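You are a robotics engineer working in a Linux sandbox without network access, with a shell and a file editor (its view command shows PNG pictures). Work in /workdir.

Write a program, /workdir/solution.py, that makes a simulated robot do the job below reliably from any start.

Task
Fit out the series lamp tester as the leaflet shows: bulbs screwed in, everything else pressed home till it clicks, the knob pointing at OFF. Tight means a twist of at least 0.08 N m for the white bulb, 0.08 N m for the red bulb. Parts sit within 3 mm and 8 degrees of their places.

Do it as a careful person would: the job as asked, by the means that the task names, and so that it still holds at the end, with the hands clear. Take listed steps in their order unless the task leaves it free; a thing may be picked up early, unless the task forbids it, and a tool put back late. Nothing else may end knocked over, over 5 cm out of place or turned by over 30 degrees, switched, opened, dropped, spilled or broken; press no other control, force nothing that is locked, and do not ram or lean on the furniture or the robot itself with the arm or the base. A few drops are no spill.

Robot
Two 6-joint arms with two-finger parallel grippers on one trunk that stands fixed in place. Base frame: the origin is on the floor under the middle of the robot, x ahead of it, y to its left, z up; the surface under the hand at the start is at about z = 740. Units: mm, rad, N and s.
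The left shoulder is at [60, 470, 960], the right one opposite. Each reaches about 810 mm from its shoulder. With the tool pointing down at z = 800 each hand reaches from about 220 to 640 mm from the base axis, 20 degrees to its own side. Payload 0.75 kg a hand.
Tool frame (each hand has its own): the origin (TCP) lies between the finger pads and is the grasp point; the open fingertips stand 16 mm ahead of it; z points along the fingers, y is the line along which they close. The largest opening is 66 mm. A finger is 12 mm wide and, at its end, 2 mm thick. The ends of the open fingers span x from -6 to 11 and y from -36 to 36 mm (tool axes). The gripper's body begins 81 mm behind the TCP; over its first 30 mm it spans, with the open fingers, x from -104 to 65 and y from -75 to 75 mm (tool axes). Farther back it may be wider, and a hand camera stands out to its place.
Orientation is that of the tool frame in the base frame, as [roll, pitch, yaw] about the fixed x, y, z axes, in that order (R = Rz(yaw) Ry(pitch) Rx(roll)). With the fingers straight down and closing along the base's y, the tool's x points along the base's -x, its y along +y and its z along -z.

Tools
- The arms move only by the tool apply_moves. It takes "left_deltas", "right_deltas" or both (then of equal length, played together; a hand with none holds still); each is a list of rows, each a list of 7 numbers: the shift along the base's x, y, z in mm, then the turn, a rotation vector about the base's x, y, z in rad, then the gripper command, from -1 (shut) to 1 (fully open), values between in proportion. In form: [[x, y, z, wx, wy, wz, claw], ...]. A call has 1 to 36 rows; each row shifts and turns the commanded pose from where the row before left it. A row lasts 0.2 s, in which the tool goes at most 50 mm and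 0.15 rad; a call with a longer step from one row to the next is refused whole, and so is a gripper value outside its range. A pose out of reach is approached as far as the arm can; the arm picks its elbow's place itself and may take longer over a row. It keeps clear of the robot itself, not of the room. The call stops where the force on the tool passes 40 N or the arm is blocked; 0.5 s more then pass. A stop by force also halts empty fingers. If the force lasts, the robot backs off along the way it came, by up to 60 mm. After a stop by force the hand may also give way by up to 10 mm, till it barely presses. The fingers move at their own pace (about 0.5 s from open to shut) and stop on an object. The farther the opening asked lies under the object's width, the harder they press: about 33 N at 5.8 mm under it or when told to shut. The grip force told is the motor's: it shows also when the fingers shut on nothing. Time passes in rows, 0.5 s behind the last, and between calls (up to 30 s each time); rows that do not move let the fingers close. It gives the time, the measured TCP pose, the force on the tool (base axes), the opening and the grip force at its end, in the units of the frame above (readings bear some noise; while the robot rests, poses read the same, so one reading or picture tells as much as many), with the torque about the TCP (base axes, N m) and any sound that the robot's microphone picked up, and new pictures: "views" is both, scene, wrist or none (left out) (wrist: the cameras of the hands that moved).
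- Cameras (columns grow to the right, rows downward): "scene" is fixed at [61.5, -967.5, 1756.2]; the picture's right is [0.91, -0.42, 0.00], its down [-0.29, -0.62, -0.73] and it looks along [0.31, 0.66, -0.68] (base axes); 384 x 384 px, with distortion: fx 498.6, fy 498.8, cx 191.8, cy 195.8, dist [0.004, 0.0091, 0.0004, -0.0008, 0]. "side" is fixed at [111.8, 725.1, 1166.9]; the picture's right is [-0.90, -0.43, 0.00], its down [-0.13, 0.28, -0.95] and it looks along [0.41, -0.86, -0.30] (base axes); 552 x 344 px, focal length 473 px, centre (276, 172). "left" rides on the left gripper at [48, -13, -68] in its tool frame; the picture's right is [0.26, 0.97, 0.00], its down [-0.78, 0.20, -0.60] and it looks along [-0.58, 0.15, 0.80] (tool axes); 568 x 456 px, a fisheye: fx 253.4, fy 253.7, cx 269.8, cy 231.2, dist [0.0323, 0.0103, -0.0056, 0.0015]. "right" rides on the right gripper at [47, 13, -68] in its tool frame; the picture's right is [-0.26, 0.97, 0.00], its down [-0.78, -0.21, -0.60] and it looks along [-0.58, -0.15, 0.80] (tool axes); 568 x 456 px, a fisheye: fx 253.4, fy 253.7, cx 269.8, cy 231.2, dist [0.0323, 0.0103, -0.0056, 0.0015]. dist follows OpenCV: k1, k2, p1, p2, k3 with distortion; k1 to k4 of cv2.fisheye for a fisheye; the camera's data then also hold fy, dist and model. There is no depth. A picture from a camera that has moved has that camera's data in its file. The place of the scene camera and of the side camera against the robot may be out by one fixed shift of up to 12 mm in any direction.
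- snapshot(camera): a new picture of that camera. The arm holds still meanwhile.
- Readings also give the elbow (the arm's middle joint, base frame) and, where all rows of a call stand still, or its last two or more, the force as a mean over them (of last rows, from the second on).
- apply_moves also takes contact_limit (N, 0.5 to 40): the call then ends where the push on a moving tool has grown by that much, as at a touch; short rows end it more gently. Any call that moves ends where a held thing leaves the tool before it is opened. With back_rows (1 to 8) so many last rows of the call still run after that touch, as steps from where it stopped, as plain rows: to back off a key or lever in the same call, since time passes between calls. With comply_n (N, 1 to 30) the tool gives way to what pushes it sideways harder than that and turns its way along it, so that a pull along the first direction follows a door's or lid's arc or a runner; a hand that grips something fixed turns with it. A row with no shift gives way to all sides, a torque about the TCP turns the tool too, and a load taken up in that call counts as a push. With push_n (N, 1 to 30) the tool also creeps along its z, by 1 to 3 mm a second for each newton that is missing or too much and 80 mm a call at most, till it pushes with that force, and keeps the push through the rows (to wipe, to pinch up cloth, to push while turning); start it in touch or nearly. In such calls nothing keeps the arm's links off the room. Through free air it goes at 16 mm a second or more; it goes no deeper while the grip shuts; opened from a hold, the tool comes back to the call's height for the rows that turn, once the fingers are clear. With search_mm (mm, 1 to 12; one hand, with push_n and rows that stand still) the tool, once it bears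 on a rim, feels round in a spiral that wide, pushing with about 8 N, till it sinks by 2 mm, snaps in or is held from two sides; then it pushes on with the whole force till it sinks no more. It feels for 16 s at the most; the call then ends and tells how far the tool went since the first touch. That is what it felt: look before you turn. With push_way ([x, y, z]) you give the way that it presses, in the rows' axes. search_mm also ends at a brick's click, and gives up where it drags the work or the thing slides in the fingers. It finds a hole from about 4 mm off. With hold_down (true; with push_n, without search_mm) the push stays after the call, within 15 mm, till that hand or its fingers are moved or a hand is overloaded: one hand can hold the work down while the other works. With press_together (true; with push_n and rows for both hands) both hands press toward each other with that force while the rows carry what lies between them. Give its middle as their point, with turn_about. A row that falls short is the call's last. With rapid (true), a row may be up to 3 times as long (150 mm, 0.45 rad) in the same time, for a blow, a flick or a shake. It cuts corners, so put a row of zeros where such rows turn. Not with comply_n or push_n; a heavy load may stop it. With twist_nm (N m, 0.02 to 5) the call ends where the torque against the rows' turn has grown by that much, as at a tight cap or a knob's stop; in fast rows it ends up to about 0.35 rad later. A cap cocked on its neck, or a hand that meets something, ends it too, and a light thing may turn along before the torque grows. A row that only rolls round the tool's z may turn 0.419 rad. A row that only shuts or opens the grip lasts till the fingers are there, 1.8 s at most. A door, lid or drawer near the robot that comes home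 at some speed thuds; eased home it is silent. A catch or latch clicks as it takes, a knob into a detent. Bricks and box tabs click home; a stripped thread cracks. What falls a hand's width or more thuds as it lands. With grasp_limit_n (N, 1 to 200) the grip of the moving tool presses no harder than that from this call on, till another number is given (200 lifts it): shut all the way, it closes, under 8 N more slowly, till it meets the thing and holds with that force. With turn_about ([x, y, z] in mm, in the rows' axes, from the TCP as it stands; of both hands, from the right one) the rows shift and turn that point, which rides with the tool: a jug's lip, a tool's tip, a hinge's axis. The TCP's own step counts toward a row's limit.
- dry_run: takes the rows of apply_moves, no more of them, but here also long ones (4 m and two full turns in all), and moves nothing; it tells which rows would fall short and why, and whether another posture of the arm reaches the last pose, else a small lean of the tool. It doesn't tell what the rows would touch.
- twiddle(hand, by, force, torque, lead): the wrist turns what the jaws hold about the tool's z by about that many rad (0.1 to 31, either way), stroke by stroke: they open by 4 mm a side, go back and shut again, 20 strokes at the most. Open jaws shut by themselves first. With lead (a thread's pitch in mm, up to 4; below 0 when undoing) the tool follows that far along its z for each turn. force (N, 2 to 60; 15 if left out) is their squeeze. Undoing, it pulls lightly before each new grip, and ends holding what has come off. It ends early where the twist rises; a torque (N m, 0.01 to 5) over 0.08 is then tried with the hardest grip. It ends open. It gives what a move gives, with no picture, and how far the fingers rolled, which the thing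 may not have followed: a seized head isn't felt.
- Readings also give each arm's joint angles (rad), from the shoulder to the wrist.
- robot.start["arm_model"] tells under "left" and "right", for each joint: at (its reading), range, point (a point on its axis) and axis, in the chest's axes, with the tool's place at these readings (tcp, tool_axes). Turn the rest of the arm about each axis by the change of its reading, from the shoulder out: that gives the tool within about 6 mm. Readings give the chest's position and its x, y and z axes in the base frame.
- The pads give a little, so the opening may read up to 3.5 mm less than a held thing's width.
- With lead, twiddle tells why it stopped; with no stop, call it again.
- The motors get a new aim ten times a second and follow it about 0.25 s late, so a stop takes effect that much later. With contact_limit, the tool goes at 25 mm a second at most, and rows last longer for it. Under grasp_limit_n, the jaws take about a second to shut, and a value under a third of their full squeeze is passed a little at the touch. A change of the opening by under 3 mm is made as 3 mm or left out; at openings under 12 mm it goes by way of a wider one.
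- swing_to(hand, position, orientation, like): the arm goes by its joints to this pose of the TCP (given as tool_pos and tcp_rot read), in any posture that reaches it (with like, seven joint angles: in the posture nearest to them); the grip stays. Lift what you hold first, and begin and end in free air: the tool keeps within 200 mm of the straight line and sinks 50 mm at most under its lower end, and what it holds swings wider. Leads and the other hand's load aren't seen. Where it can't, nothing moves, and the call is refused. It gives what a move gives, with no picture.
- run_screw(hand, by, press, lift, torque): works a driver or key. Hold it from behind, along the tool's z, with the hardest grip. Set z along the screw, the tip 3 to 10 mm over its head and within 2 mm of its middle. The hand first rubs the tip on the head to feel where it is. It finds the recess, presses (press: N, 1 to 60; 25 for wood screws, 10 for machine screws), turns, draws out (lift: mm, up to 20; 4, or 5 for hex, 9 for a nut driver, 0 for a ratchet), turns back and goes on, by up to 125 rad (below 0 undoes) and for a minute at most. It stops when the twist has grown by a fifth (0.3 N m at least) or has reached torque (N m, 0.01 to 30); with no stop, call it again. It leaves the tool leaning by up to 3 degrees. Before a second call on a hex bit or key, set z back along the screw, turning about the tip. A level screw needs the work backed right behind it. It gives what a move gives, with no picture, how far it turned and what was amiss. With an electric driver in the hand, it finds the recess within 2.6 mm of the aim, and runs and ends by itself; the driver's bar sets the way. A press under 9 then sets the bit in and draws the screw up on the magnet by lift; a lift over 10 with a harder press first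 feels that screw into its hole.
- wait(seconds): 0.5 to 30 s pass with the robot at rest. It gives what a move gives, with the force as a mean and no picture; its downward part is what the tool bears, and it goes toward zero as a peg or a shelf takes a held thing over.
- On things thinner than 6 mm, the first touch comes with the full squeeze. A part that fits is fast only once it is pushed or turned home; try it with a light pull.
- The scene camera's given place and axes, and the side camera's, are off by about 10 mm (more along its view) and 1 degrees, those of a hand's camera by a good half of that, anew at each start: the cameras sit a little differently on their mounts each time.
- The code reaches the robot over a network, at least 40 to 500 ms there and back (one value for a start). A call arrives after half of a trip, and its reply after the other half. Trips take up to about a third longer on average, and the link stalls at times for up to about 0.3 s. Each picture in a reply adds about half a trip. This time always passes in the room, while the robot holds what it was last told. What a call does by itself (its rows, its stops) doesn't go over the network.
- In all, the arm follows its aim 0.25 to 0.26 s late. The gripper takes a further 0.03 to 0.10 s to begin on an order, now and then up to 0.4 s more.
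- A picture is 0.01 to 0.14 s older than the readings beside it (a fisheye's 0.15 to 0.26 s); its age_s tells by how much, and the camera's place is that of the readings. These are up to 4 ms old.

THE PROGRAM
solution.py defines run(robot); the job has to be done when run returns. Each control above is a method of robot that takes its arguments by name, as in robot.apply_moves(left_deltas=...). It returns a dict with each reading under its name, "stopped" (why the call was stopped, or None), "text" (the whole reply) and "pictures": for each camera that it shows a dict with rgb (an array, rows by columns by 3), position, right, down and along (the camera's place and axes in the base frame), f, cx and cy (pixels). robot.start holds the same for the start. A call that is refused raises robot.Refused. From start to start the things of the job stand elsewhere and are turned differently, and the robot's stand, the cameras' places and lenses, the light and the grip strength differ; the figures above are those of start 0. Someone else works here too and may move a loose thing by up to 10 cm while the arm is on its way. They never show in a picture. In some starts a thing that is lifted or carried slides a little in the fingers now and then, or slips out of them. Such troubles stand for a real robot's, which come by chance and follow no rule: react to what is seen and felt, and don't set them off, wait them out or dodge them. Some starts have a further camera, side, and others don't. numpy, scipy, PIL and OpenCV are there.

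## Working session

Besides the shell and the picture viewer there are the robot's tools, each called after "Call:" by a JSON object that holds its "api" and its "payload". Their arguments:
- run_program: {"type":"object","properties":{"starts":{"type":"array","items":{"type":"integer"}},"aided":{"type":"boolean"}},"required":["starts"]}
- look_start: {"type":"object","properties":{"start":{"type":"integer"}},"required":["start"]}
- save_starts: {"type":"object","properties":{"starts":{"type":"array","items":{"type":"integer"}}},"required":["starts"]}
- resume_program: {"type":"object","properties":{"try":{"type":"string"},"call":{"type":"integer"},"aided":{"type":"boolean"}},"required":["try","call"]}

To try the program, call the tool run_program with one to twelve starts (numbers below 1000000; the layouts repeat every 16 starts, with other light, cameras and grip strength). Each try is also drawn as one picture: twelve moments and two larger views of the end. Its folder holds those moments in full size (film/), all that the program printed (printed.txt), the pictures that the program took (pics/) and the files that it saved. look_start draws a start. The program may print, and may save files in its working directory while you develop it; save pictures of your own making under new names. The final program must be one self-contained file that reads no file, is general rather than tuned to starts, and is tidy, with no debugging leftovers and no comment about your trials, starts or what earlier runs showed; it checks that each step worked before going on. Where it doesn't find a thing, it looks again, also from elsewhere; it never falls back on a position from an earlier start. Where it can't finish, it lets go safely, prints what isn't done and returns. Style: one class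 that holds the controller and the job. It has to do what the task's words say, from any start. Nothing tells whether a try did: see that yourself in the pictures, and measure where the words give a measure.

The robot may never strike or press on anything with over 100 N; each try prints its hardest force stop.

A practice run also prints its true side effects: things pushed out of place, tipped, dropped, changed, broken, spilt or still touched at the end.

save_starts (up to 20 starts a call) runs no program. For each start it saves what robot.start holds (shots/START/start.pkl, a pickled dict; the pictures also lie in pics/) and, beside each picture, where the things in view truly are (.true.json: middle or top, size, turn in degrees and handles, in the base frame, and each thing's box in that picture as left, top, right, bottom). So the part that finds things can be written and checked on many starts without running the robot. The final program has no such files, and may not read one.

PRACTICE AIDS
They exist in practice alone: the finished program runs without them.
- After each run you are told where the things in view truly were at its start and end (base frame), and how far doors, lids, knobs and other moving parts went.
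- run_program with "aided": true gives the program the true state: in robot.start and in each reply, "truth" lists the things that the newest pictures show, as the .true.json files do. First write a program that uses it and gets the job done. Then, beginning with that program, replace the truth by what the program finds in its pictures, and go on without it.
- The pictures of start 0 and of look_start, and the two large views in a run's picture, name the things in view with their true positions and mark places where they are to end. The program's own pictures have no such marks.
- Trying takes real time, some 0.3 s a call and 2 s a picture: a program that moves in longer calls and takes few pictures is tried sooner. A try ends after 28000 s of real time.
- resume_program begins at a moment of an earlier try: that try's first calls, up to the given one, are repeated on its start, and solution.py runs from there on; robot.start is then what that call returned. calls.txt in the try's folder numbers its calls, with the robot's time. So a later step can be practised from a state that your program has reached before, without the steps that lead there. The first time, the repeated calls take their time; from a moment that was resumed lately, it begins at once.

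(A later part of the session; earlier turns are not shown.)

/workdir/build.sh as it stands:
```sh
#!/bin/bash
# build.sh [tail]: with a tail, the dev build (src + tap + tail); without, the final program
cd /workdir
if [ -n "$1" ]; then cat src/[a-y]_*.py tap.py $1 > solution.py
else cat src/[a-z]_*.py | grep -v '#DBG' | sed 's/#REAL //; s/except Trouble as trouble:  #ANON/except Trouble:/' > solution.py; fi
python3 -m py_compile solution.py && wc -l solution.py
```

```bash
cd /workdir; cp -r src src_bak11; ./build.sh; sed -n 1,620p solution.py
```

```text
2366 solution.py
"""Fits out the series lamp tester: lens, knob, links, fuses, capacitors and bulbs, in the leaflet's order.

The hands' cameras tie each arm to a model of the tester, and find the loose parts by their paints and outlines. Each part
is taken (and set down on the way, where it lies the wrong way round), felt into its socket, and pressed till it clicks
or screwed till it is tight. Lengths are in mm, angles in rad, forces in N."""
from contextlib import suppress
from typing import NamedTuple

import cv2
import numpy as np
from scipy import ndimage
from scipy.spatial.transform import Rotation

# ---------------------------------------------------------------- geometry

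EX, EY, EZ = np.eye(3)


def unit(v):
    v = np.asarray(v, float)
    return v / np.maximum(np.linalg.norm(v, axis=-1, keepdims=True), 1e-12)


def turn(w):
    """Rotation matrix of a rotation vector."""
    return cv2.Rodrigues(np.asarray(w, float))[0]


def rotvec(R):
    return Rotation.from_matrix(R[:3, :3]).as_rotvec()


def pose(R=np.eye(3), p=np.zeros(3)):
    T = np.zeros(np.broadcast_shapes(np.shape(R)[:-2], np.shape(p)[:-1]) + (4, 4))
    T[..., :3, :3], T[..., :3, 3], T[..., 3, 3] = R, p, 1
    return T


def at(*p):
    return pose(p=np.array(p, float))


def inv(T):
    R = np.swapaxes(T[..., :3, :3], -1, -2)
    return pose(R, -(R @ T[..., :3, 3:])[..., 0])


def apply(T, pts):
    """The points under a pose, or under each of a stack of poses."""
    origin = T[..., :3, 3]
    return pts @ np.swapaxes(T[..., :3, :3], -1, -2) + (origin[..., None, :] if np.ndim(pts) > 1 else origin)


def shifted(T, d):
    return pose(T[..., :3, :3], T[..., :3, 3] + d)


def nudged(T, x):
    """T shifted by x[:3] and turned about its origin by x[3:], in its parent's axes."""
    return pose(turn(x[3:]) @ T[:3, :3], T[:3, 3] + x[:3])


def difference(A, B):
    """The nudge that takes B to A."""
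    return np.r_[A[:3, 3] - B[:3, 3], rotvec(A[:3, :3] @ B[:3, :3].T)]


def turned_about(T, point, w):
    R = turn(w)
    return pose(R @ T[:3, :3], point + R @ (T[:3, 3] - point))


def frame(z, x_hint):
    """Axes with the given z, and x as near to the hint as possible."""
    z = unit(z)
    x = np.asarray(x_hint, float) - z * np.dot(x_hint, z)
    if np.linalg.norm(x) < 1e-6:
        x = np.cross(z, EY if abs(z[1]) < 0.9 else EX)
    x = unit(x)
    return np.c_[x, np.cross(z, x), z]


def angle_between(a, b):
    return float(np.arccos(np.clip(np.dot(unit(a), unit(b)), -1, 1)))


def rot(axis, a):
    """The rotation about a coordinate axis (0, 1 or 2), for an angle or an array of angles."""
    R = np.zeros(np.shape(a) + (3, 3))
    i, j = (axis + 1) % 3, (axis + 2) % 3
    R[..., axis, axis], R[..., i, i], R[..., j, j], R[..., j, i], R[..., i, j] = 1, np.cos(a), np.cos(a), np.sin(a), -np.sin(a)
    return R


def rot_x(a):
    return rot(0, a)


def rot_y(a):
    return rot(1, a)


def rot_z(a):
    return rot(2, a)


def combinations(*values):
    return [g.ravel() for g in np.meshgrid(*values, indexing="ij")]


def around(n):
    return np.arange(n) * 2 * np.pi / n


def score_of(entry):
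    return entry[-1]


class Chain:
    """Kinematics of one arm: waist, shoulder, elbow and a three-axis wrist. Takes stacks of postures and poses."""

    JOINTS = [0, 1, 3, 4, 5, 6]
    UPPER, BEND, FORE, HAND = np.hypot(300.0, 60.0), np.arctan2(60.0, 300.0), 300.0, 199.75

    def __init__(self, model, chest):
        self.shoulder = np.array(model["point"][1]) + chest
        self.sign = np.sign(model["axis"][0][2])
        self.low, self.high = np.array(model["range"])[self.JOINTS].T

    def forward(self, q):
        q, s = np.moveaxis(q, -1, 0), self.sign
        waist = rot_z(s * q[0])
        upper, fore = waist @ rot_y(q[1] + self.BEND), waist @ rot_y(q[1] + q[2])
        R = fore @ rot_z(s * q[3]) @ rot_y(q[4]) @ rot_z(s * q[5])
        return pose(R, self.shoulder + self.UPPER * upper[..., 2] + self.FORE * fore[..., 2] + self.HAND * R[..., 2])

    def inverse(self, T):
        """The posture with the elbow up and the wrist bent down; out of reach, the arm is straight."""
        s = self.sign
        w = T[..., :3, 3] - self.HAND * T[..., :3, 2] - self.shoulder
        c = np.clip(((w * w).sum(-1) - self.UPPER ** 2 - self.FORE ** 2) / (2 * self.UPPER * self.FORE), -1, 1)
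        bend, waist = np.arccos(c), np.arctan2(w[..., 1], w[..., 0])
        upper = np.arctan2(np.hypot(w[..., 0], w[..., 1]), w[..., 2]) - np.arctan2(self.FORE * np.sin(bend), self.UPPER + self.FORE * c)
        M = rot_y(-upper - bend) @ rot_z(-waist) @ T[..., :3, :3]
        return np.stack([s * waist, upper - self.BEND, bend + self.BEND, s * np.arctan2(M[..., 1, 2], M[..., 0, 2]),
                         np.arccos(np.clip(M[..., 2, 2], -1, 1)), s * np.arctan2(M[..., 2, 1], -M[..., 2, 0])], -1)

    def margin(self, q):
        """How far, in rad, a posture is from the joints' ends, from a straight elbow and from a straight wrist."""
        limits = np.minimum(q - self.low, self.high - q).min(-1) - 0.03
        return np.minimum(limits, np.minimum(q[..., 2] - self.BEND - 0.3, q[..., 4] - 0.2))

    def lag(self, q, way):
        """How far a joint's aim is ahead of it when it has last moved that way: by its sag and by its friction."""
        elbow = 0.65 * np.sin(q[1] + q[2]) + 0.25 * self.forward(q)[:3, 2] @ rot_z(self.sign * q[0]) @ EX
        loads = np.array([0, 1.1 * np.sin(q[1] + self.BEND) + elbow, elbow, 0, 0, 0])
        return way * (np.array([0.003, 0.003, 0.002, 0.003, 0.002, 0.003]) + 0.0065 * np.abs(loads)) - 0.015 * loads


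# ---------------------------------------------------------------- pictures

class Lens:
    """A fisheye's projection, in the camera's own axes."""

    def __init__(self, picture):
        self.f = np.array([picture["f"], picture.get("fy", picture["f"])])
        self.c = np.array([picture["cx"], picture["cy"]])
        self.k = np.array(picture["dist"])
        self.height, self.width = picture["rgb"].shape[:2]
        self.angles = np.linspace(0, 1.6, 400)
        self.radii = self.radius(self.angles)
        v, u = np.mgrid[:self.height, :self.width]
        self.pixels = np.stack([u, v], -1).astype(float)
        self.rim = np.hypot(u - self.c[0], v - self.c[1]) > 1.15 * self.f[0]
        self.rim[[0, -1]] = self.rim[:, [0, -1]] = True

    def radius(self, a):
        a2, k = a * a, self.k
        return a * (1 + a2 * (k[0] + a2 * (k[1] + a2 * (k[2] + a2 * k[3]))))

    def project(self, P):
        r = np.maximum(np.hypot(P[..., 0], P[..., 1]), 1e-9)
        a = np.minimum(np.arctan2(r, P[..., 2]), 1.6)
        return P[..., :2] * (self.radius(a) / r)[..., None] * self.f + self.c

    def rays(self, uv):
        m = (np.asarray(uv, float) - self.c) / self.f
        r = np.maximum(np.hypot(m[..., 0], m[..., 1]), 1e-9)
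        a = np.interp(r, self.radii, self.angles)
        return np.concatenate([m * (np.sin(a) / r)[..., None], np.cos(a)[..., None]], -1)


# ---------------------------------------------------------------- shapes

def spaced(length, step):
    n = max(1, int(length / step + 0.5))
    return (np.arange(n) + 0.5) / n


class Box:
    """An upright block; `bevel` rounds its edges, and `slots` are the mouths, as flat blocks, of holes through it."""

    def __init__(self, x, y, z0, z1, size_x, size_y, paint, bevel=0.0, slots=()):
        self.centre = np.array([x, y, (z0 + z1) / 2])
        self.half = np.array([size_x, size_y, z1 - z0]) / 2
        self.paint, self.bevel, self.slots, self.reach = paint, bevel, slots, np.linalg.norm(self.half)

    def hit(self, eye, rays):
        d = np.where(np.abs(rays) < 1e-9, 1e-9, rays)
        mid, span = (self.centre - eye) / d, self.half / np.abs(d)
        near, far = (mid - span).max(1), (mid + span).min(1)
        ok = (near <= far) & (near > 0)
        if self.bevel:
            p = eye + rays * np.where(ok, (near + far) / 2, 0)[:, None]
            ok &= self.distance(p) < 0.1
        return np.where(ok, near, np.inf), np.full(len(rays), self.paint)

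    def outline(self, eye, step):
        points, ways = [], []
        core = self.half - self.bevel
        e = eye - self.centre
        for a in range(3):
            if core[a] < 0.3:
                continue
            b, c = (a + 1) % 3, (a + 2) % 3
            for sb, sc in ((1, 1), (1, -1), (-1, 1), (-1, -1)):
                if (sb * e[b] > self.half[b]) == (sc * e[c] > self.half[c]):
                    continue
                t = spaced(2 * core[a], step)
                p = np.zeros((len(t), 3))
                p[:, a], p[:, b], p[:, c] = (2 * t - 1) * core[a], sb * core[b], sc * core[c]
                out = unit(np.cross(np.eye(3)[a], p[0] - e))
                out *= np.sign(out[b] * sb + out[c] * sc)
                points.append(self.centre + p + self.bevel * out)
                ways.append(np.tile(np.eye(3)[a], (len(t), 1)))
        return points, ways

    def distance(self, P):
        d = np.abs(P - self.centre) - (self.half - self.bevel)
        distance = np.linalg.norm(np.maximum(d, 0), axis=-1) + np.minimum(d.max(-1), 0) - self.bevel
        for slot in self.slots:
            distance = np.maximum(distance, (slot.half - np.abs(P - slot.centre))[..., :2].min(-1))
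        return distance

    def skin(self, step):
        p = np.stack(combinations(*[np.linspace(-h, h, int(2 * h / step) + 2) for h in self.half]), -1)
        p = p[(np.abs(p) > self.half - 1e-6).any(1)]
        core = np.clip(p, self.bevel - self.half, self.half - self.bevel)
        return self.centre + core + self.bevel * unit(p - core)


class Round:
    """An upright cylinder or cone; `bore` is (radius, depth, wall's paint, floor's paint)."""

    def __init__(self, x, y, z0, z1, radius, paint, top_radius=None, bore=None):
        self.centre = np.array([x, y, (z0 + z1) / 2])
        self.half, self.paint, self.bore = (z1 - z0) / 2, paint, bore
        self.radii = (radius, radius if top_radius is None else top_radius)
        self.mean, self.slope = np.mean(self.radii), (self.radii[1] - radius) / (z1 - z0)
        self.reach = np.hypot(max(self.radii), self.half)

    def hit(self, eye, rays):
        e, (dx, dy, dz) = eye - self.centre, rays.T
        dz = np.where(np.abs(dz) < 1e-9, 1e-9, dz)
        r = self.mean + self.slope * e[2]
        a = dx * dx + dy * dy - (self.slope * dz) ** 2
        a = np.where(np.abs(a) < 1e-12, 1e-12, a)
        b = e[0] * dx + e[1] * dy - r * self.slope * dz
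        disc = b * b - a * (e[0] ** 2 + e[1] ** 2 - r * r)
        side = (-b - np.sqrt(np.maximum(disc, 0))) / a
        t = np.where((disc > 0) & (side > 0) & (np.abs(e[2] + side * dz) <= self.half), side, np.inf)
        up = int(e[2] > 0)
        cap = ((2 * up - 1) * self.half - e[2]) / dz
        off = np.hypot(e[0] + cap * dx, e[1] + cap * dy)
        on_cap = (off <= self.radii[up]) & (cap > 0) & (abs(e[2]) > self.half)
        t = np.where(on_cap, cap, t)
        paint = np.full(len(rays), self.paint)
        if self.bore and up:
            radius, depth, wall, floor = self.bore
            down = (self.half - depth - e[2]) / dz
            on_floor = np.hypot(e[0] + down * dx, e[1] + down * dy) < radius
            paint = np.where(on_cap & (off < radius), np.where(on_floor, floor, wall), paint)
        return t, paint

    def outline(self, eye, step):
        e = eye - self.centre
        rings = [(self.radii[1], self.half)] + ([(self.radii[0], -self.half)] if self.half > 0.3 else [])
        if self.bore:
            rings += [(self.bore[0], self.half), (self.bore[0], self.half - self.bore[1])]
        points, ways = [], []
        for r, z in rings:
            a = 2 * np.pi * spaced(2 * np.pi * r, step)
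            points.append(self.centre + np.c_[r * np.cos(a), r * np.sin(a), np.full(len(a), z)])
            ways.append(np.c_[-np.sin(a), np.cos(a), 0 * a])
        c = (self.mean + self.slope * e[2]) / max(np.hypot(e[0], e[1]), 1e-6)
        if abs(c) < 1 and self.half > 0.9:
            z = (2 * spaced(2 * self.half, step) - 1) * self.half
            for a in np.arctan2(e[1], e[0]) + np.array([-1, 1]) * np.arccos(c):
                out = np.array([np.cos(a), np.sin(a), 0])
                points.append(self.centre + np.outer(self.mean + self.slope * z, out) + np.outer(z, EZ))
                ways.append(np.tile(unit(EZ + self.slope * out), (len(z), 1)))
        return points, ways

    def distance(self, P):
        p = P - self.centre
        z = np.clip(p[..., 2], -self.half, self.half)
        dr, dz = np.hypot(p[..., 0], p[..., 1]) - self.mean - self.slope * z, np.abs(p[..., 2]) - self.half
        distance = np.hypot(np.maximum(dr, 0), np.maximum(dz, 0)) + np.minimum(np.maximum(dr, dz), 0)
        if self.bore:
            return np.maximum(distance, np.minimum(self.bore[0] - np.hypot(p[..., 0], p[..., 1]), p[..., 2] - self.half + self.bore[1]))
        return distance

    def skin(self, step):
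        rings = [(self.mean + self.slope * z, z) for z in np.linspace(-self.half, self.half, int(2 * self.half / step) + 2)]
        for r, z in zip(self.radii, (-self.half, self.half)):
            rings += [(inner, z) for inner in np.arange(r - step, 0, -step)]
        return self.centre + np.concatenate([circle(r, z, step) for r, z in rings])


class Ball:
    def __init__(self, z, radius, paint):
        self.centre, self.reach, self.paint = np.array([0, 0, z], float), radius, paint

    def hit(self, eye, rays):
        e = self.centre - eye
        b = rays @ e
        disc = b * b - e @ e + self.reach ** 2
        return np.where((disc > 0) & (b > 0), b - np.sqrt(np.abs(disc)), np.inf), np.full(len(rays), self.paint)

    def outline(self, eye, step):
        e = eye - self.centre
        c = min(self.reach / np.linalg.norm(e), 0.99)
        ring, R = circle(self.reach * np.sqrt(1 - c * c), self.reach * c, step), frame(e, EX)
        return [self.centre + ring @ R.T], [unit(np.cross(EZ, ring)) @ R.T]

    def distance(self, P):
        return np.linalg.norm(P - self.centre, axis=-1) - self.reach

    def skin(self, step):
        a = np.pi * spaced(np.pi * self.reach, step)
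        return self.centre + np.concatenate([circle(self.reach * np.sin(b), self.reach * np.cos(b), step) for b in a])


def circle(radius, z, step):
    a = 2 * np.pi * spaced(2 * np.pi * radius, min(step, radius))
    return np.c_[radius * np.cos(a), radius * np.sin(a), np.full(len(a), z)]


class Solid:
    """A rigid thing made of boxes, cylinders and balls."""

    def __init__(self, pieces):
        self.pieces = pieces
        self.centres = np.array([p.centre for p in pieces])
        self.reaches = np.array([p.reach for p in pieces])

    def cast(self, eye, rays):
        """For each ray: the distance to the thing, the piece that it meets and the paint there."""
        e = self.centres - eye
        along = e @ rays.T
        d2, r2 = (e * e).sum(1)[:, None], self.reaches[:, None] ** 2
        close = (d2 - along ** 2 < r2) & ((along > 0) | (d2 < r2))
< truncated lines 364-367 >
...s[i])
            first = t < depth[i]
            i = i[first]
            depth[i], piece[i], paint[i] = t[first], k, p[first]
        return depth, piece, paint

    def outline(self, eye, spacing):
        """Points that may lie on an edge in a picture from `eye`, their tangents and their pieces."""
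        points, ways, owners = [], [], []
        for k, piece in enumerate(self.pieces):
            p, w = piece.outline(eye, spacing * max(np.linalg.norm(piece.centre - eye), 0.6 * piece.reach))
            points += p
            ways += w
            owners += [np.full(len(q), k) for q in p]
        return np.concatenate(points), np.concatenate(ways), np.concatenate(owners)

    def distance(self, P):
        return np.min([p.distance(P) for p in self.pieces], 0)

    def skin(self, step):
        return np.concatenate([p.skin(step) for p in self.pieces])


# ---------------------------------------------------------------- the things of the job

(CREAM, CHINA, STEEL, GREY, BLACK, BAKELITE, SLOT, WOOD, BOARD, TABLE, MAT, RED, ORANGE, SHELL, BRASS, YELLOW,
 GREEN, BLUE, ZINC, SHEEN) = range(20)
# Per paint: hue (two log ratios), the way in which it varies most, its spread along and across that, its log brightness.
PAINTS = np.array([
    [0.05, -0.18, -0.82, 0.025, 0.018, 4.97, 5.50], [0.03, -0.11, -0.92, 0.039, 0.018, 4.85, 5.56],
    [0.03, -0.09, -0.92, 0.050, 0.019, 4.44, 5.44], [0.08, -0.18, -1.35, 0.038, 0.021, 4.41, 5.02],
    [0.05, -0.14, -1.18, 0.189, 0.067, 3.26, 4.49], [0.045, -0.075, -0.9, 0.040, 0.022, 3.25, 4.9],
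    [0.37, -0.36, -1.17, 0.164, 0.087, 2.63, 3.79], [0.32, -0.36, -1.06, 0.072, 0.025, 3.35, 4.67],
    [0.18, -0.35, -1.10, 0.036, 0.022, 4.19, 5.04], [0.18, -0.23, -1.00, 0.040, 0.019, 3.75, 4.97],
    [-0.17, -0.20, -0.16, 0.022, 0.021, 4.20, 4.80], [1.05, -0.22, -0.11, 0.298, 0.065, 3.70, 5.00],
    [0.55, -1.26, -1.48, 0.319, 0.065, 3.81, 4.92], [0.45, -1.00, -1.44, 0.456, 0.075, 3.47, 4.48],
    [0.30, -0.86, -1.37, 0.112, 0.028, 3.86, 4.84], [0.21, -1.09, -1.53, 0.269, 0.030, 3.76, 5.18],
    [-0.46, -0.50, 0.71, 0.086, 0.032, 3.94, 5.08], [-0.37, 0.29, -0.43, 0.085, 0.024, 3.96, 5.17],
    [0.04, -0.10, -0.92, 0.050, 0.019, 4.20, 4.95], [0.0, -0.11, 0.0, 0.150, 0.120, 5.15, 5.60]], np.float32)
WARMER_IN_SHADE = np.float32(np.isin(np.arange(len(PAINTS)), (BAKELITE, WOOD)) * 0.12)
BOARD_TOP, PLATE = 9.0, 48.8
LAMPS = {"red bulb": (52.0, 40.0), "white bulb": (52.0, 115.0)}
CUPS = {"green capacitor": (-45.0, 20.0, 17.5, GREEN), "blue capacitor": (-45.0, 75.0, 15.0, BLUE),
        "yellow capacitor": (-45.0, 125.0, 12.5, YELLOW)}
JACKS = [(-12.0, -45.0), (-47.0, -45.0), (-82.0, -45.0)]
FUSE_BASES = [(50.0, -45.0), (50.0, -115.0)]
NEON, SHAFT = (4.0, -3.0), (-55.0, -118.0)
BULB_RINGS = [(75.0, 225.0), (75.0, 305.0)]
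LINK_HOLDERS = [(-10.0, -225.0), (-55.0, -225.0), (-100.0, -225.0)]
FUSE_HOLDERS = [(70.0, -225.0), (70.0, -300.0)]


def tester():
    """The empty tester. It sets the bench's frame: the origin on the table under its middle, x away from its front."""
    z = PLATE
    pieces = [Box(0, 0, BOARD_TOP, z - 0.4, 210, 330, WOOD), Box(0, 0, z - 0.4, z, 200, 320, CREAM)]
    for (x, y), ring in zip(LAMPS.values(), (RED, GREY)):
        pieces += [Round(x, y, z, z + 0.1, 33.5, ring), Round(x, y, z, z + 2.5, 28.7, CHINA),
                   Round(x, y, z + 2.5, z + 25, 20.8, CHINA, bore=(12.9, 20, SHELL, SHELL))]
    for x, y, r, paint in CUPS.values():
        pieces += [Round(x, y, z, z + 0.1, r + 7.5, paint),
                   Round(x, y, z, z + 13, r + 2.9, BLACK, bore=(r + 0.6, 12.8, BLACK, paint))]
    for x, y in JACKS:
        for side in (-9.5, 9.5):
            pieces += [Round(x, y + side, z, z + 15, 6.2, RED), Box(x, y + side, z + 15, z + 15.05, 4.3, 4.3, SLOT)]
    for x, y in FUSE_BASES:
        pieces += [Box(x, y, z, z + 15.6, 66, 32, CHINA)]
        pieces += [Box(x + side, y, z + 15.6, z + 15.65, 11, 3.1, SLOT) for side in (-18, 18)]
    pieces += [Round(*NEON, z, z + 2.4, 10.4, GREY), Round(*NEON, z + 2.4, z + 9.5, 4.3, STEEL),
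               Round(*SHAFT, z, z + 2.1, 8, BRASS), Round(*SHAFT, z + 2.1, z + 14.4, 2.9, STEEL)]
    return Solid(pieces)


def job_board():
    """The board on which the tester stands, with its holders for the loose parts."""
    z = BOARD_TOP
    pieces = [Box(0, 0, 0, z, 250, 720, BOARD)]
    pieces += [Round(x, y, z, z + 17, 21.2, WOOD, bore=(15.2, 16.9, WOOD, WOOD)) for x, y in BULB_RINGS]
    pieces += [Round(x, y, z, z + 3.5, r + 5.5, WOOD, bore=(r + 0.5, 3.4, WOOD, BOARD))
               for x, y, r in ((-75, 215, 12.5), (-20, 265, 15), (-75, 315, 17.5))]
    for x, y in LINK_HOLDERS:
        slots = [Box(x, y + side, z + 15, z + 15.05, 5.8, 5.8, SLOT) for side in (-9.5, 9.5)]
        pieces += [Box(x, y, z, z + 15, 18, 38, WOOD, slots=slots), *slots]
    for x, y in FUSE_HOLDERS:
        slots = [Box(x + side, y, z + 13, z + 13.05, 12.8, 5.8, SLOT) for side in (-18, 18)]
        pieces += [Box(x, y, z, z + 13, 60, 26, WOOD, slots=slots), *slots]
    pieces += [Round(x, -305, z, z + 8, 2.0, STEEL) for x in (-25, -90)]
    return Solid(pieces)


class Mark(NamedTuple):
    """Points on an end face. A mix of their tones, less that of any points beside them, passes `least`, and plainly so by `plain`."""

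    points: np.ndarray
    beside: np.ndarray
    mix: tuple
    least: float
    plain: float


class Kind:
    """A sort of part. Its own frame has z up as it is fitted, and the origin in the middle of its main piece.

    spins: in how many turns about z it looks the same.  sockets: its fitted poses.  sink: how far it goes into them.
    pinches: (the axis that the jaws close along, the points that they may hold).  stands: what may be up when it is set down.
    twins: turns that lay the main piece on itself but give the part another look.  mark: tells twins apart, unless prongs do.
    holders: its places on the board.  thread: how far it is screwed down from where it stands in its socket."""

    def __init__(self, name, pieces, spins, sockets, sink, pinches, stands, twins, mark=None, holders=(), thread=0.0):
        self.name, self.solid, self.paint, self.sink, self.mark, self.thread = name, Solid(pieces), pieces[0].paint, sink, mark, thread
        self.spins, self.twins, self.pinches = pose(rot_z(around(spins))), pose(np.array(twins)), pinches
        self.sockets, self.holders = ([at(*place) for place in places] for places in (sockets, holders))
        self.telling = EZ * (np.sign(mark.points[0, 2]) if mark else -1)
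        self.round, self.turnable = not isinstance(pieces[0], Box), spins == 1
        self.rests = np.array([frame(up, EX).T for up in ([EX, EZ, -EZ] if self.round else [EX, EY, EZ, -EZ])])
        self.skin = self.solid.skin(4.0)
        self.skin = self.skin[self.solid.distance(self.skin) > -0.5]
        self.foot, self.top, self.size = self.skin[:, 2].min(), self.skin[:, 2].max(), np.linalg.norm(self.skin, axis=1).max()
        self.stands = [pose(frame(up, EY).T, -(self.skin @ unit(up)).min() * EZ) for up in stands]
        bulk = [piece for piece in pieces if piece.distance(piece.centre) < -0.7]
        points = [piece.skin(1.5) for piece in bulk]
        paints, points = np.repeat([piece.paint for piece in bulk], list(map(len, points))), np.concatenate(points)
        chosen = np.random.default_rng(0).permutation(np.flatnonzero(self.solid.distance(points) > -0.3))[:160]
        points, self.dot_paints = points[chosen], paints[chosen]
        self.normals = np.float32(unit(np.stack([self.solid.distance(points + e) - self.solid.distance(points - e) for e in np.eye(3)], 1)))
        self.dots = np.float32(np.c_[points - 0.3 * self.normals, np.ones(len(points))])


def kinds():
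    """The parts, in the leaflet's order."""
    def grid(x=(0,), y=(0,), z=(0,)):
        return np.stack(combinations(x, y, z), 1)

    ends = [np.eye(3), rot_x(np.pi)]
    red = (2 / 3, -1 / 3, 1)
    pointer = np.linspace([4, 0, 9.1], [13, 0, 9.1], 8)
    beside = np.concatenate([pointer @ rot_z(a) for a in (-0.9, -0.6, 0.6, 0.9)])
    made = [
        Kind("lens", [Round(0, 0, -6.7, 6.7, 9, ORANGE), Round(0, 0, 6.7, 9.9, 9, ORANGE, 5.5)],
             spins=24, sockets=[(*NEON, PLATE + 9.1)], sink=7.1, pinches=[(EY, grid(z=(0, 3))), (EZ, grid(z=(1.6,)))],
             stands=[EZ, EX], twins=ends,
             mark=Mark(circle(7, -6.7, 2), circle(2.5, -6.7, 1), red, 0.07, 0.08)),
        Kind("knob", [Round(0, 0, -8.9, 8.9, 16, BAKELITE, 15.4), Box(8.2, 0, 8.9, 9.3, 12.5, 2.8, STEEL)],
             spins=1, sockets=[(*SHAFT, PLATE + 11.2)], sink=12.1,
             pinches=[(R @ EY, grid(z=(1,))) for R in rot_z(around(24)[:12])] + [(EZ, grid())],
             stands=[EZ, EX], twins=[end @ spin for end in ends for spin in rot_z(around(72))], mark=Mark(pointer, beside, red, 0.15, 0.25)),
        Kind("link", [Box(0, 0, -11.85, 11.85, 12.7, 32.7, BAKELITE, 2.4)] + [Round(0, y, -25.5, -11.85, 1.7, STEEL) for y in (-9.5, 9.5)],
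             spins=2, sockets=[(x, y, PLATE + 27) for x, y in JACKS], sink=14.0,
             pinches=[(EY, grid(x=(-2, 2), z=(-2, 4))), (EX, grid(y=(-7, 0, 7), z=(0, 4))), (EZ, grid(x=(-2, 2), y=(-2, 0, 2)))],
             stands=[EX, EY, -EZ], twins=ends,
             holders=[(x, y, BOARD_TOP + 27) for x, y in LINK_HOLDERS]),
        Kind("fuse", [Box(0, 0, -11, 11, 55.9, 21.8, CHINA, 2.6)] + [Box(x, 0, -22.8, -11, 9.9, 1.6, BRASS) for x in (-18, 18)],
             spins=2, sockets=[(x, y, PLATE + 26.6) for x, y in FUSE_BASES], sink=12.0,
             pinches=[(EY, grid(x=(-22, -11, 0, 11, 22), z=(0, 5))), (EX, grid(z=(0, 3))), (EZ, grid(y=(-3, 0, 3)))],
             stands=[EX, EY, -EZ], twins=rot_x(around(4)), holders=[(x, y, BOARD_TOP + 24) for x, y in FUSE_HOLDERS])]
    for name, (x, y, r, paint) in CUPS.items():
        hue = PAINTS[paint, :2]
        black_top = Mark(circle(r - 6, 25.3, 3), np.zeros((0, 3)), (*-hue / (hue @ hue), 0), -0.55, 0.06)
        made.append(Kind(name, [Round(0, 0, -25.3, 24.5, r, paint), Round(0, 0, 24.5, 25.3, r, paint, r - 0.8),
                                Round(0, 0, 25.3, 25.35, r - 2, BAKELITE)],
                         spins=24, sockets=[(x, y, PLATE + 25.5)], sink=12.8, pinches=[(EY, grid(z=(-10, 0, 8, 16))), (EZ, grid())],
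                         stands=[EZ, EX], twins=ends, mark=black_top))
    for (name, place), paint in zip(LAMPS.items(), (RED, CHINA)):
        made.append(Kind(name, [Ball(0, 22.5, paint), Round(0, 0, -26.9, -11.3, 12.8, paint, 18), Round(0, 0, -46.2, -26.9, 12.8, ZINC),
                                Round(0, 0, -51.5, -46.2, 5.7, ZINC, 12.8)],
                         spins=24, sockets=[(*place, PLATE + 67)], sink=9.0, pinches=[(R @ EY, grid()) for R in rot_x([0, 0.35, 0.7])],
                         stands=[(0.978, 0, 0.208)],
                         twins=ends[:1], holders=[(x, y, BOARD_TOP + 51.5) for x, y in BULB_RINGS], thread=10.7))
    return {kind.name: kind for kind in made}


# ---------------------------------------------------------------- the hand

# Cross-sections of a finger in tool axes: z, least x, greatest x, thickness.
FINGER = np.array([[15.8, -2.3, 7.3, 1.6], [6.8, -5.8, 10.2, 2.4], [-3.2, -9.1, 11.0, 8.4], [-15.2, -13.4, 13.6, 12.1],
                   [-27.2, -17.7, 16.2, 16.0], [-36.2, -20.8, 17.1, 20.4], [-41.2, -22.7, 21.8, 20.2],
                   [-46.2, -24.4, 26.4, 19.1], [-51.2, -26.3, 26.7, 19.7], [-56.2, -26.7, 24.5, 19.6],
                   [-71.2, -23.6, 20.1, 19.3], [-82.0, -23.6, 20.1, 19.3]])
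TIP, PADS = np.array([2.5, 0.0, 15.8]), np.array([2.5, 0.0, 8.0])
FINGER_LEAN = 0.099


def finger_corners(gap, side):
    z, x0, x1, thick = FINGER.T
    inner = gap / 2 + 0.14 + FINGER_LEAN * (TIP[2] - z)
    return np.stack([np.c_[x, side * y, z] for x, y in ((x0, inner), (x1, inner), (x1, inner + thick), (x0, inner + thick))], 1)


def finger_mask(lens, mount, gap):
    """The pixels that the fingers cover."""
    mask = np.zeros((lens.height, lens.width), np.uint8)
    for side in (-1, 1):
        C = finger_corners(gap, side)
        C = np.concatenate([np.linspace(a, b, 3, endpoint=False) for a, b in zip(C, C[1:])] + [C[-1:]])
        rings = np.concatenate([np.linspace(C[:, k], C[:, (k + 1) % 4], 4, endpoint=False, axis=1) for k in range(4)], 1)
        U = np.round(lens.project(apply(inv(mount), rings)) * 16).astype(np.int32)
        V = np.roll(U, 1, 1)
        for quad in np.stack([U[:-1], V[:-1], V[1:], U[1:]], 2).reshape(-1, 4, 2):
            cv2.fillConvexPoly(mask, quad, 1, 8, 4)
    return mask


def finger_edges(gap):
    """Points along the edges of the fingers' front parts, with their tangents."""
    points, ways = [], []
    t = spaced(6, 1)[:, None, None]
    for side in (-1, 1):
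        C = finger_corners(gap, side)
        runs = [(C[:9, 0], C[1:10, 0]), (C[:7, 1], C[1:8, 1]), (C[:7, 2], C[1:8, 2]), (C[0], np.roll(C[0], 1, 0))]
        for a, b in runs:
            points.append((a + (b - a) * t).reshape(-1, 3))
            ways.append((b - a + 0 * t).reshape(-1, 3))
    return np.concatenate(points), unit(np.concatenate(ways))


def finger_points(gap):
    points = []
    for side in (-1, 1):
        C = finger_corners(gap, side).reshape(len(FINGER), -1)
        for z in np.r_[TIP[2]:-10:-3.2, -13:-82:-7.5]:
            ring = np.array([np.interp(-z, -FINGER[:, 0], c) for c in C.T]).reshape(4, 3)
            for a, b in zip(ring, np.roll(ring, 1, 0)):
                points.append(np.linspace(a, b, int(np.linalg.norm(b - a) / (4.5 if z > -10 else 9)) + 1, endpoint=False))
    return np.concatenate(points)


def finger_distance(P, gap):
    """Roughly how far points in the tool's frame are from the fingers."""
    x, y, z = np.moveaxis(P, -1, 0)
    x0, x1, thick = (np.interp(-z, -FINGER[:, 0], column) for column in FINGER.T[1:])
    inside = np.abs(y) - gap / 2 - FINGER_LEAN * (TIP[2] - z)
    return np.max([x0 - x, x - x1, -inside, inside - thick, z - TIP[2]], 0)


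def body_points(side):
    """Points on the gripper's rail, its two cameras and the wrist."""
    body = Solid([Box(-7.5, 0, -100, -70, 65, 150, BLACK), Box(52, -14 * side, -92, -64, 28, 28, BLACK),
                  Box(-82, 0, -132, -92, 44, 46, BLACK), Box(-10, 0, -210, -100, 80, 70, BLACK)])
    points = np.concatenate([piece.skin(step) for piece, step in zip(body.pieces, (15, 14, 16, 28))])
    return points[body.distance(points) > -1]


# ---------------------------------------------------------------- seeing

def tones(rgb):
    """Hue as two log ratios, and log brightness."""
    v = np.log(np.maximum(rgb, 0) + 12.0)
    return np.stack([v[..., 0] - v[..., 1], v[..., 2] - v[..., 1], v.mean(-1)], -1)


def mismatch(tone, paint):
    """The squared distance of tones from a paint, in units of its spread."""
    p, light = PAINTS[paint], tone[..., 2]
    warmer = WARMER_IN_SHADE[paint] * np.maximum(4.1 - light, 0)
    a, b = tone[..., 0] - p[..., 0] - warmer, tone[..., 1] - p[..., 1] + warmer
```

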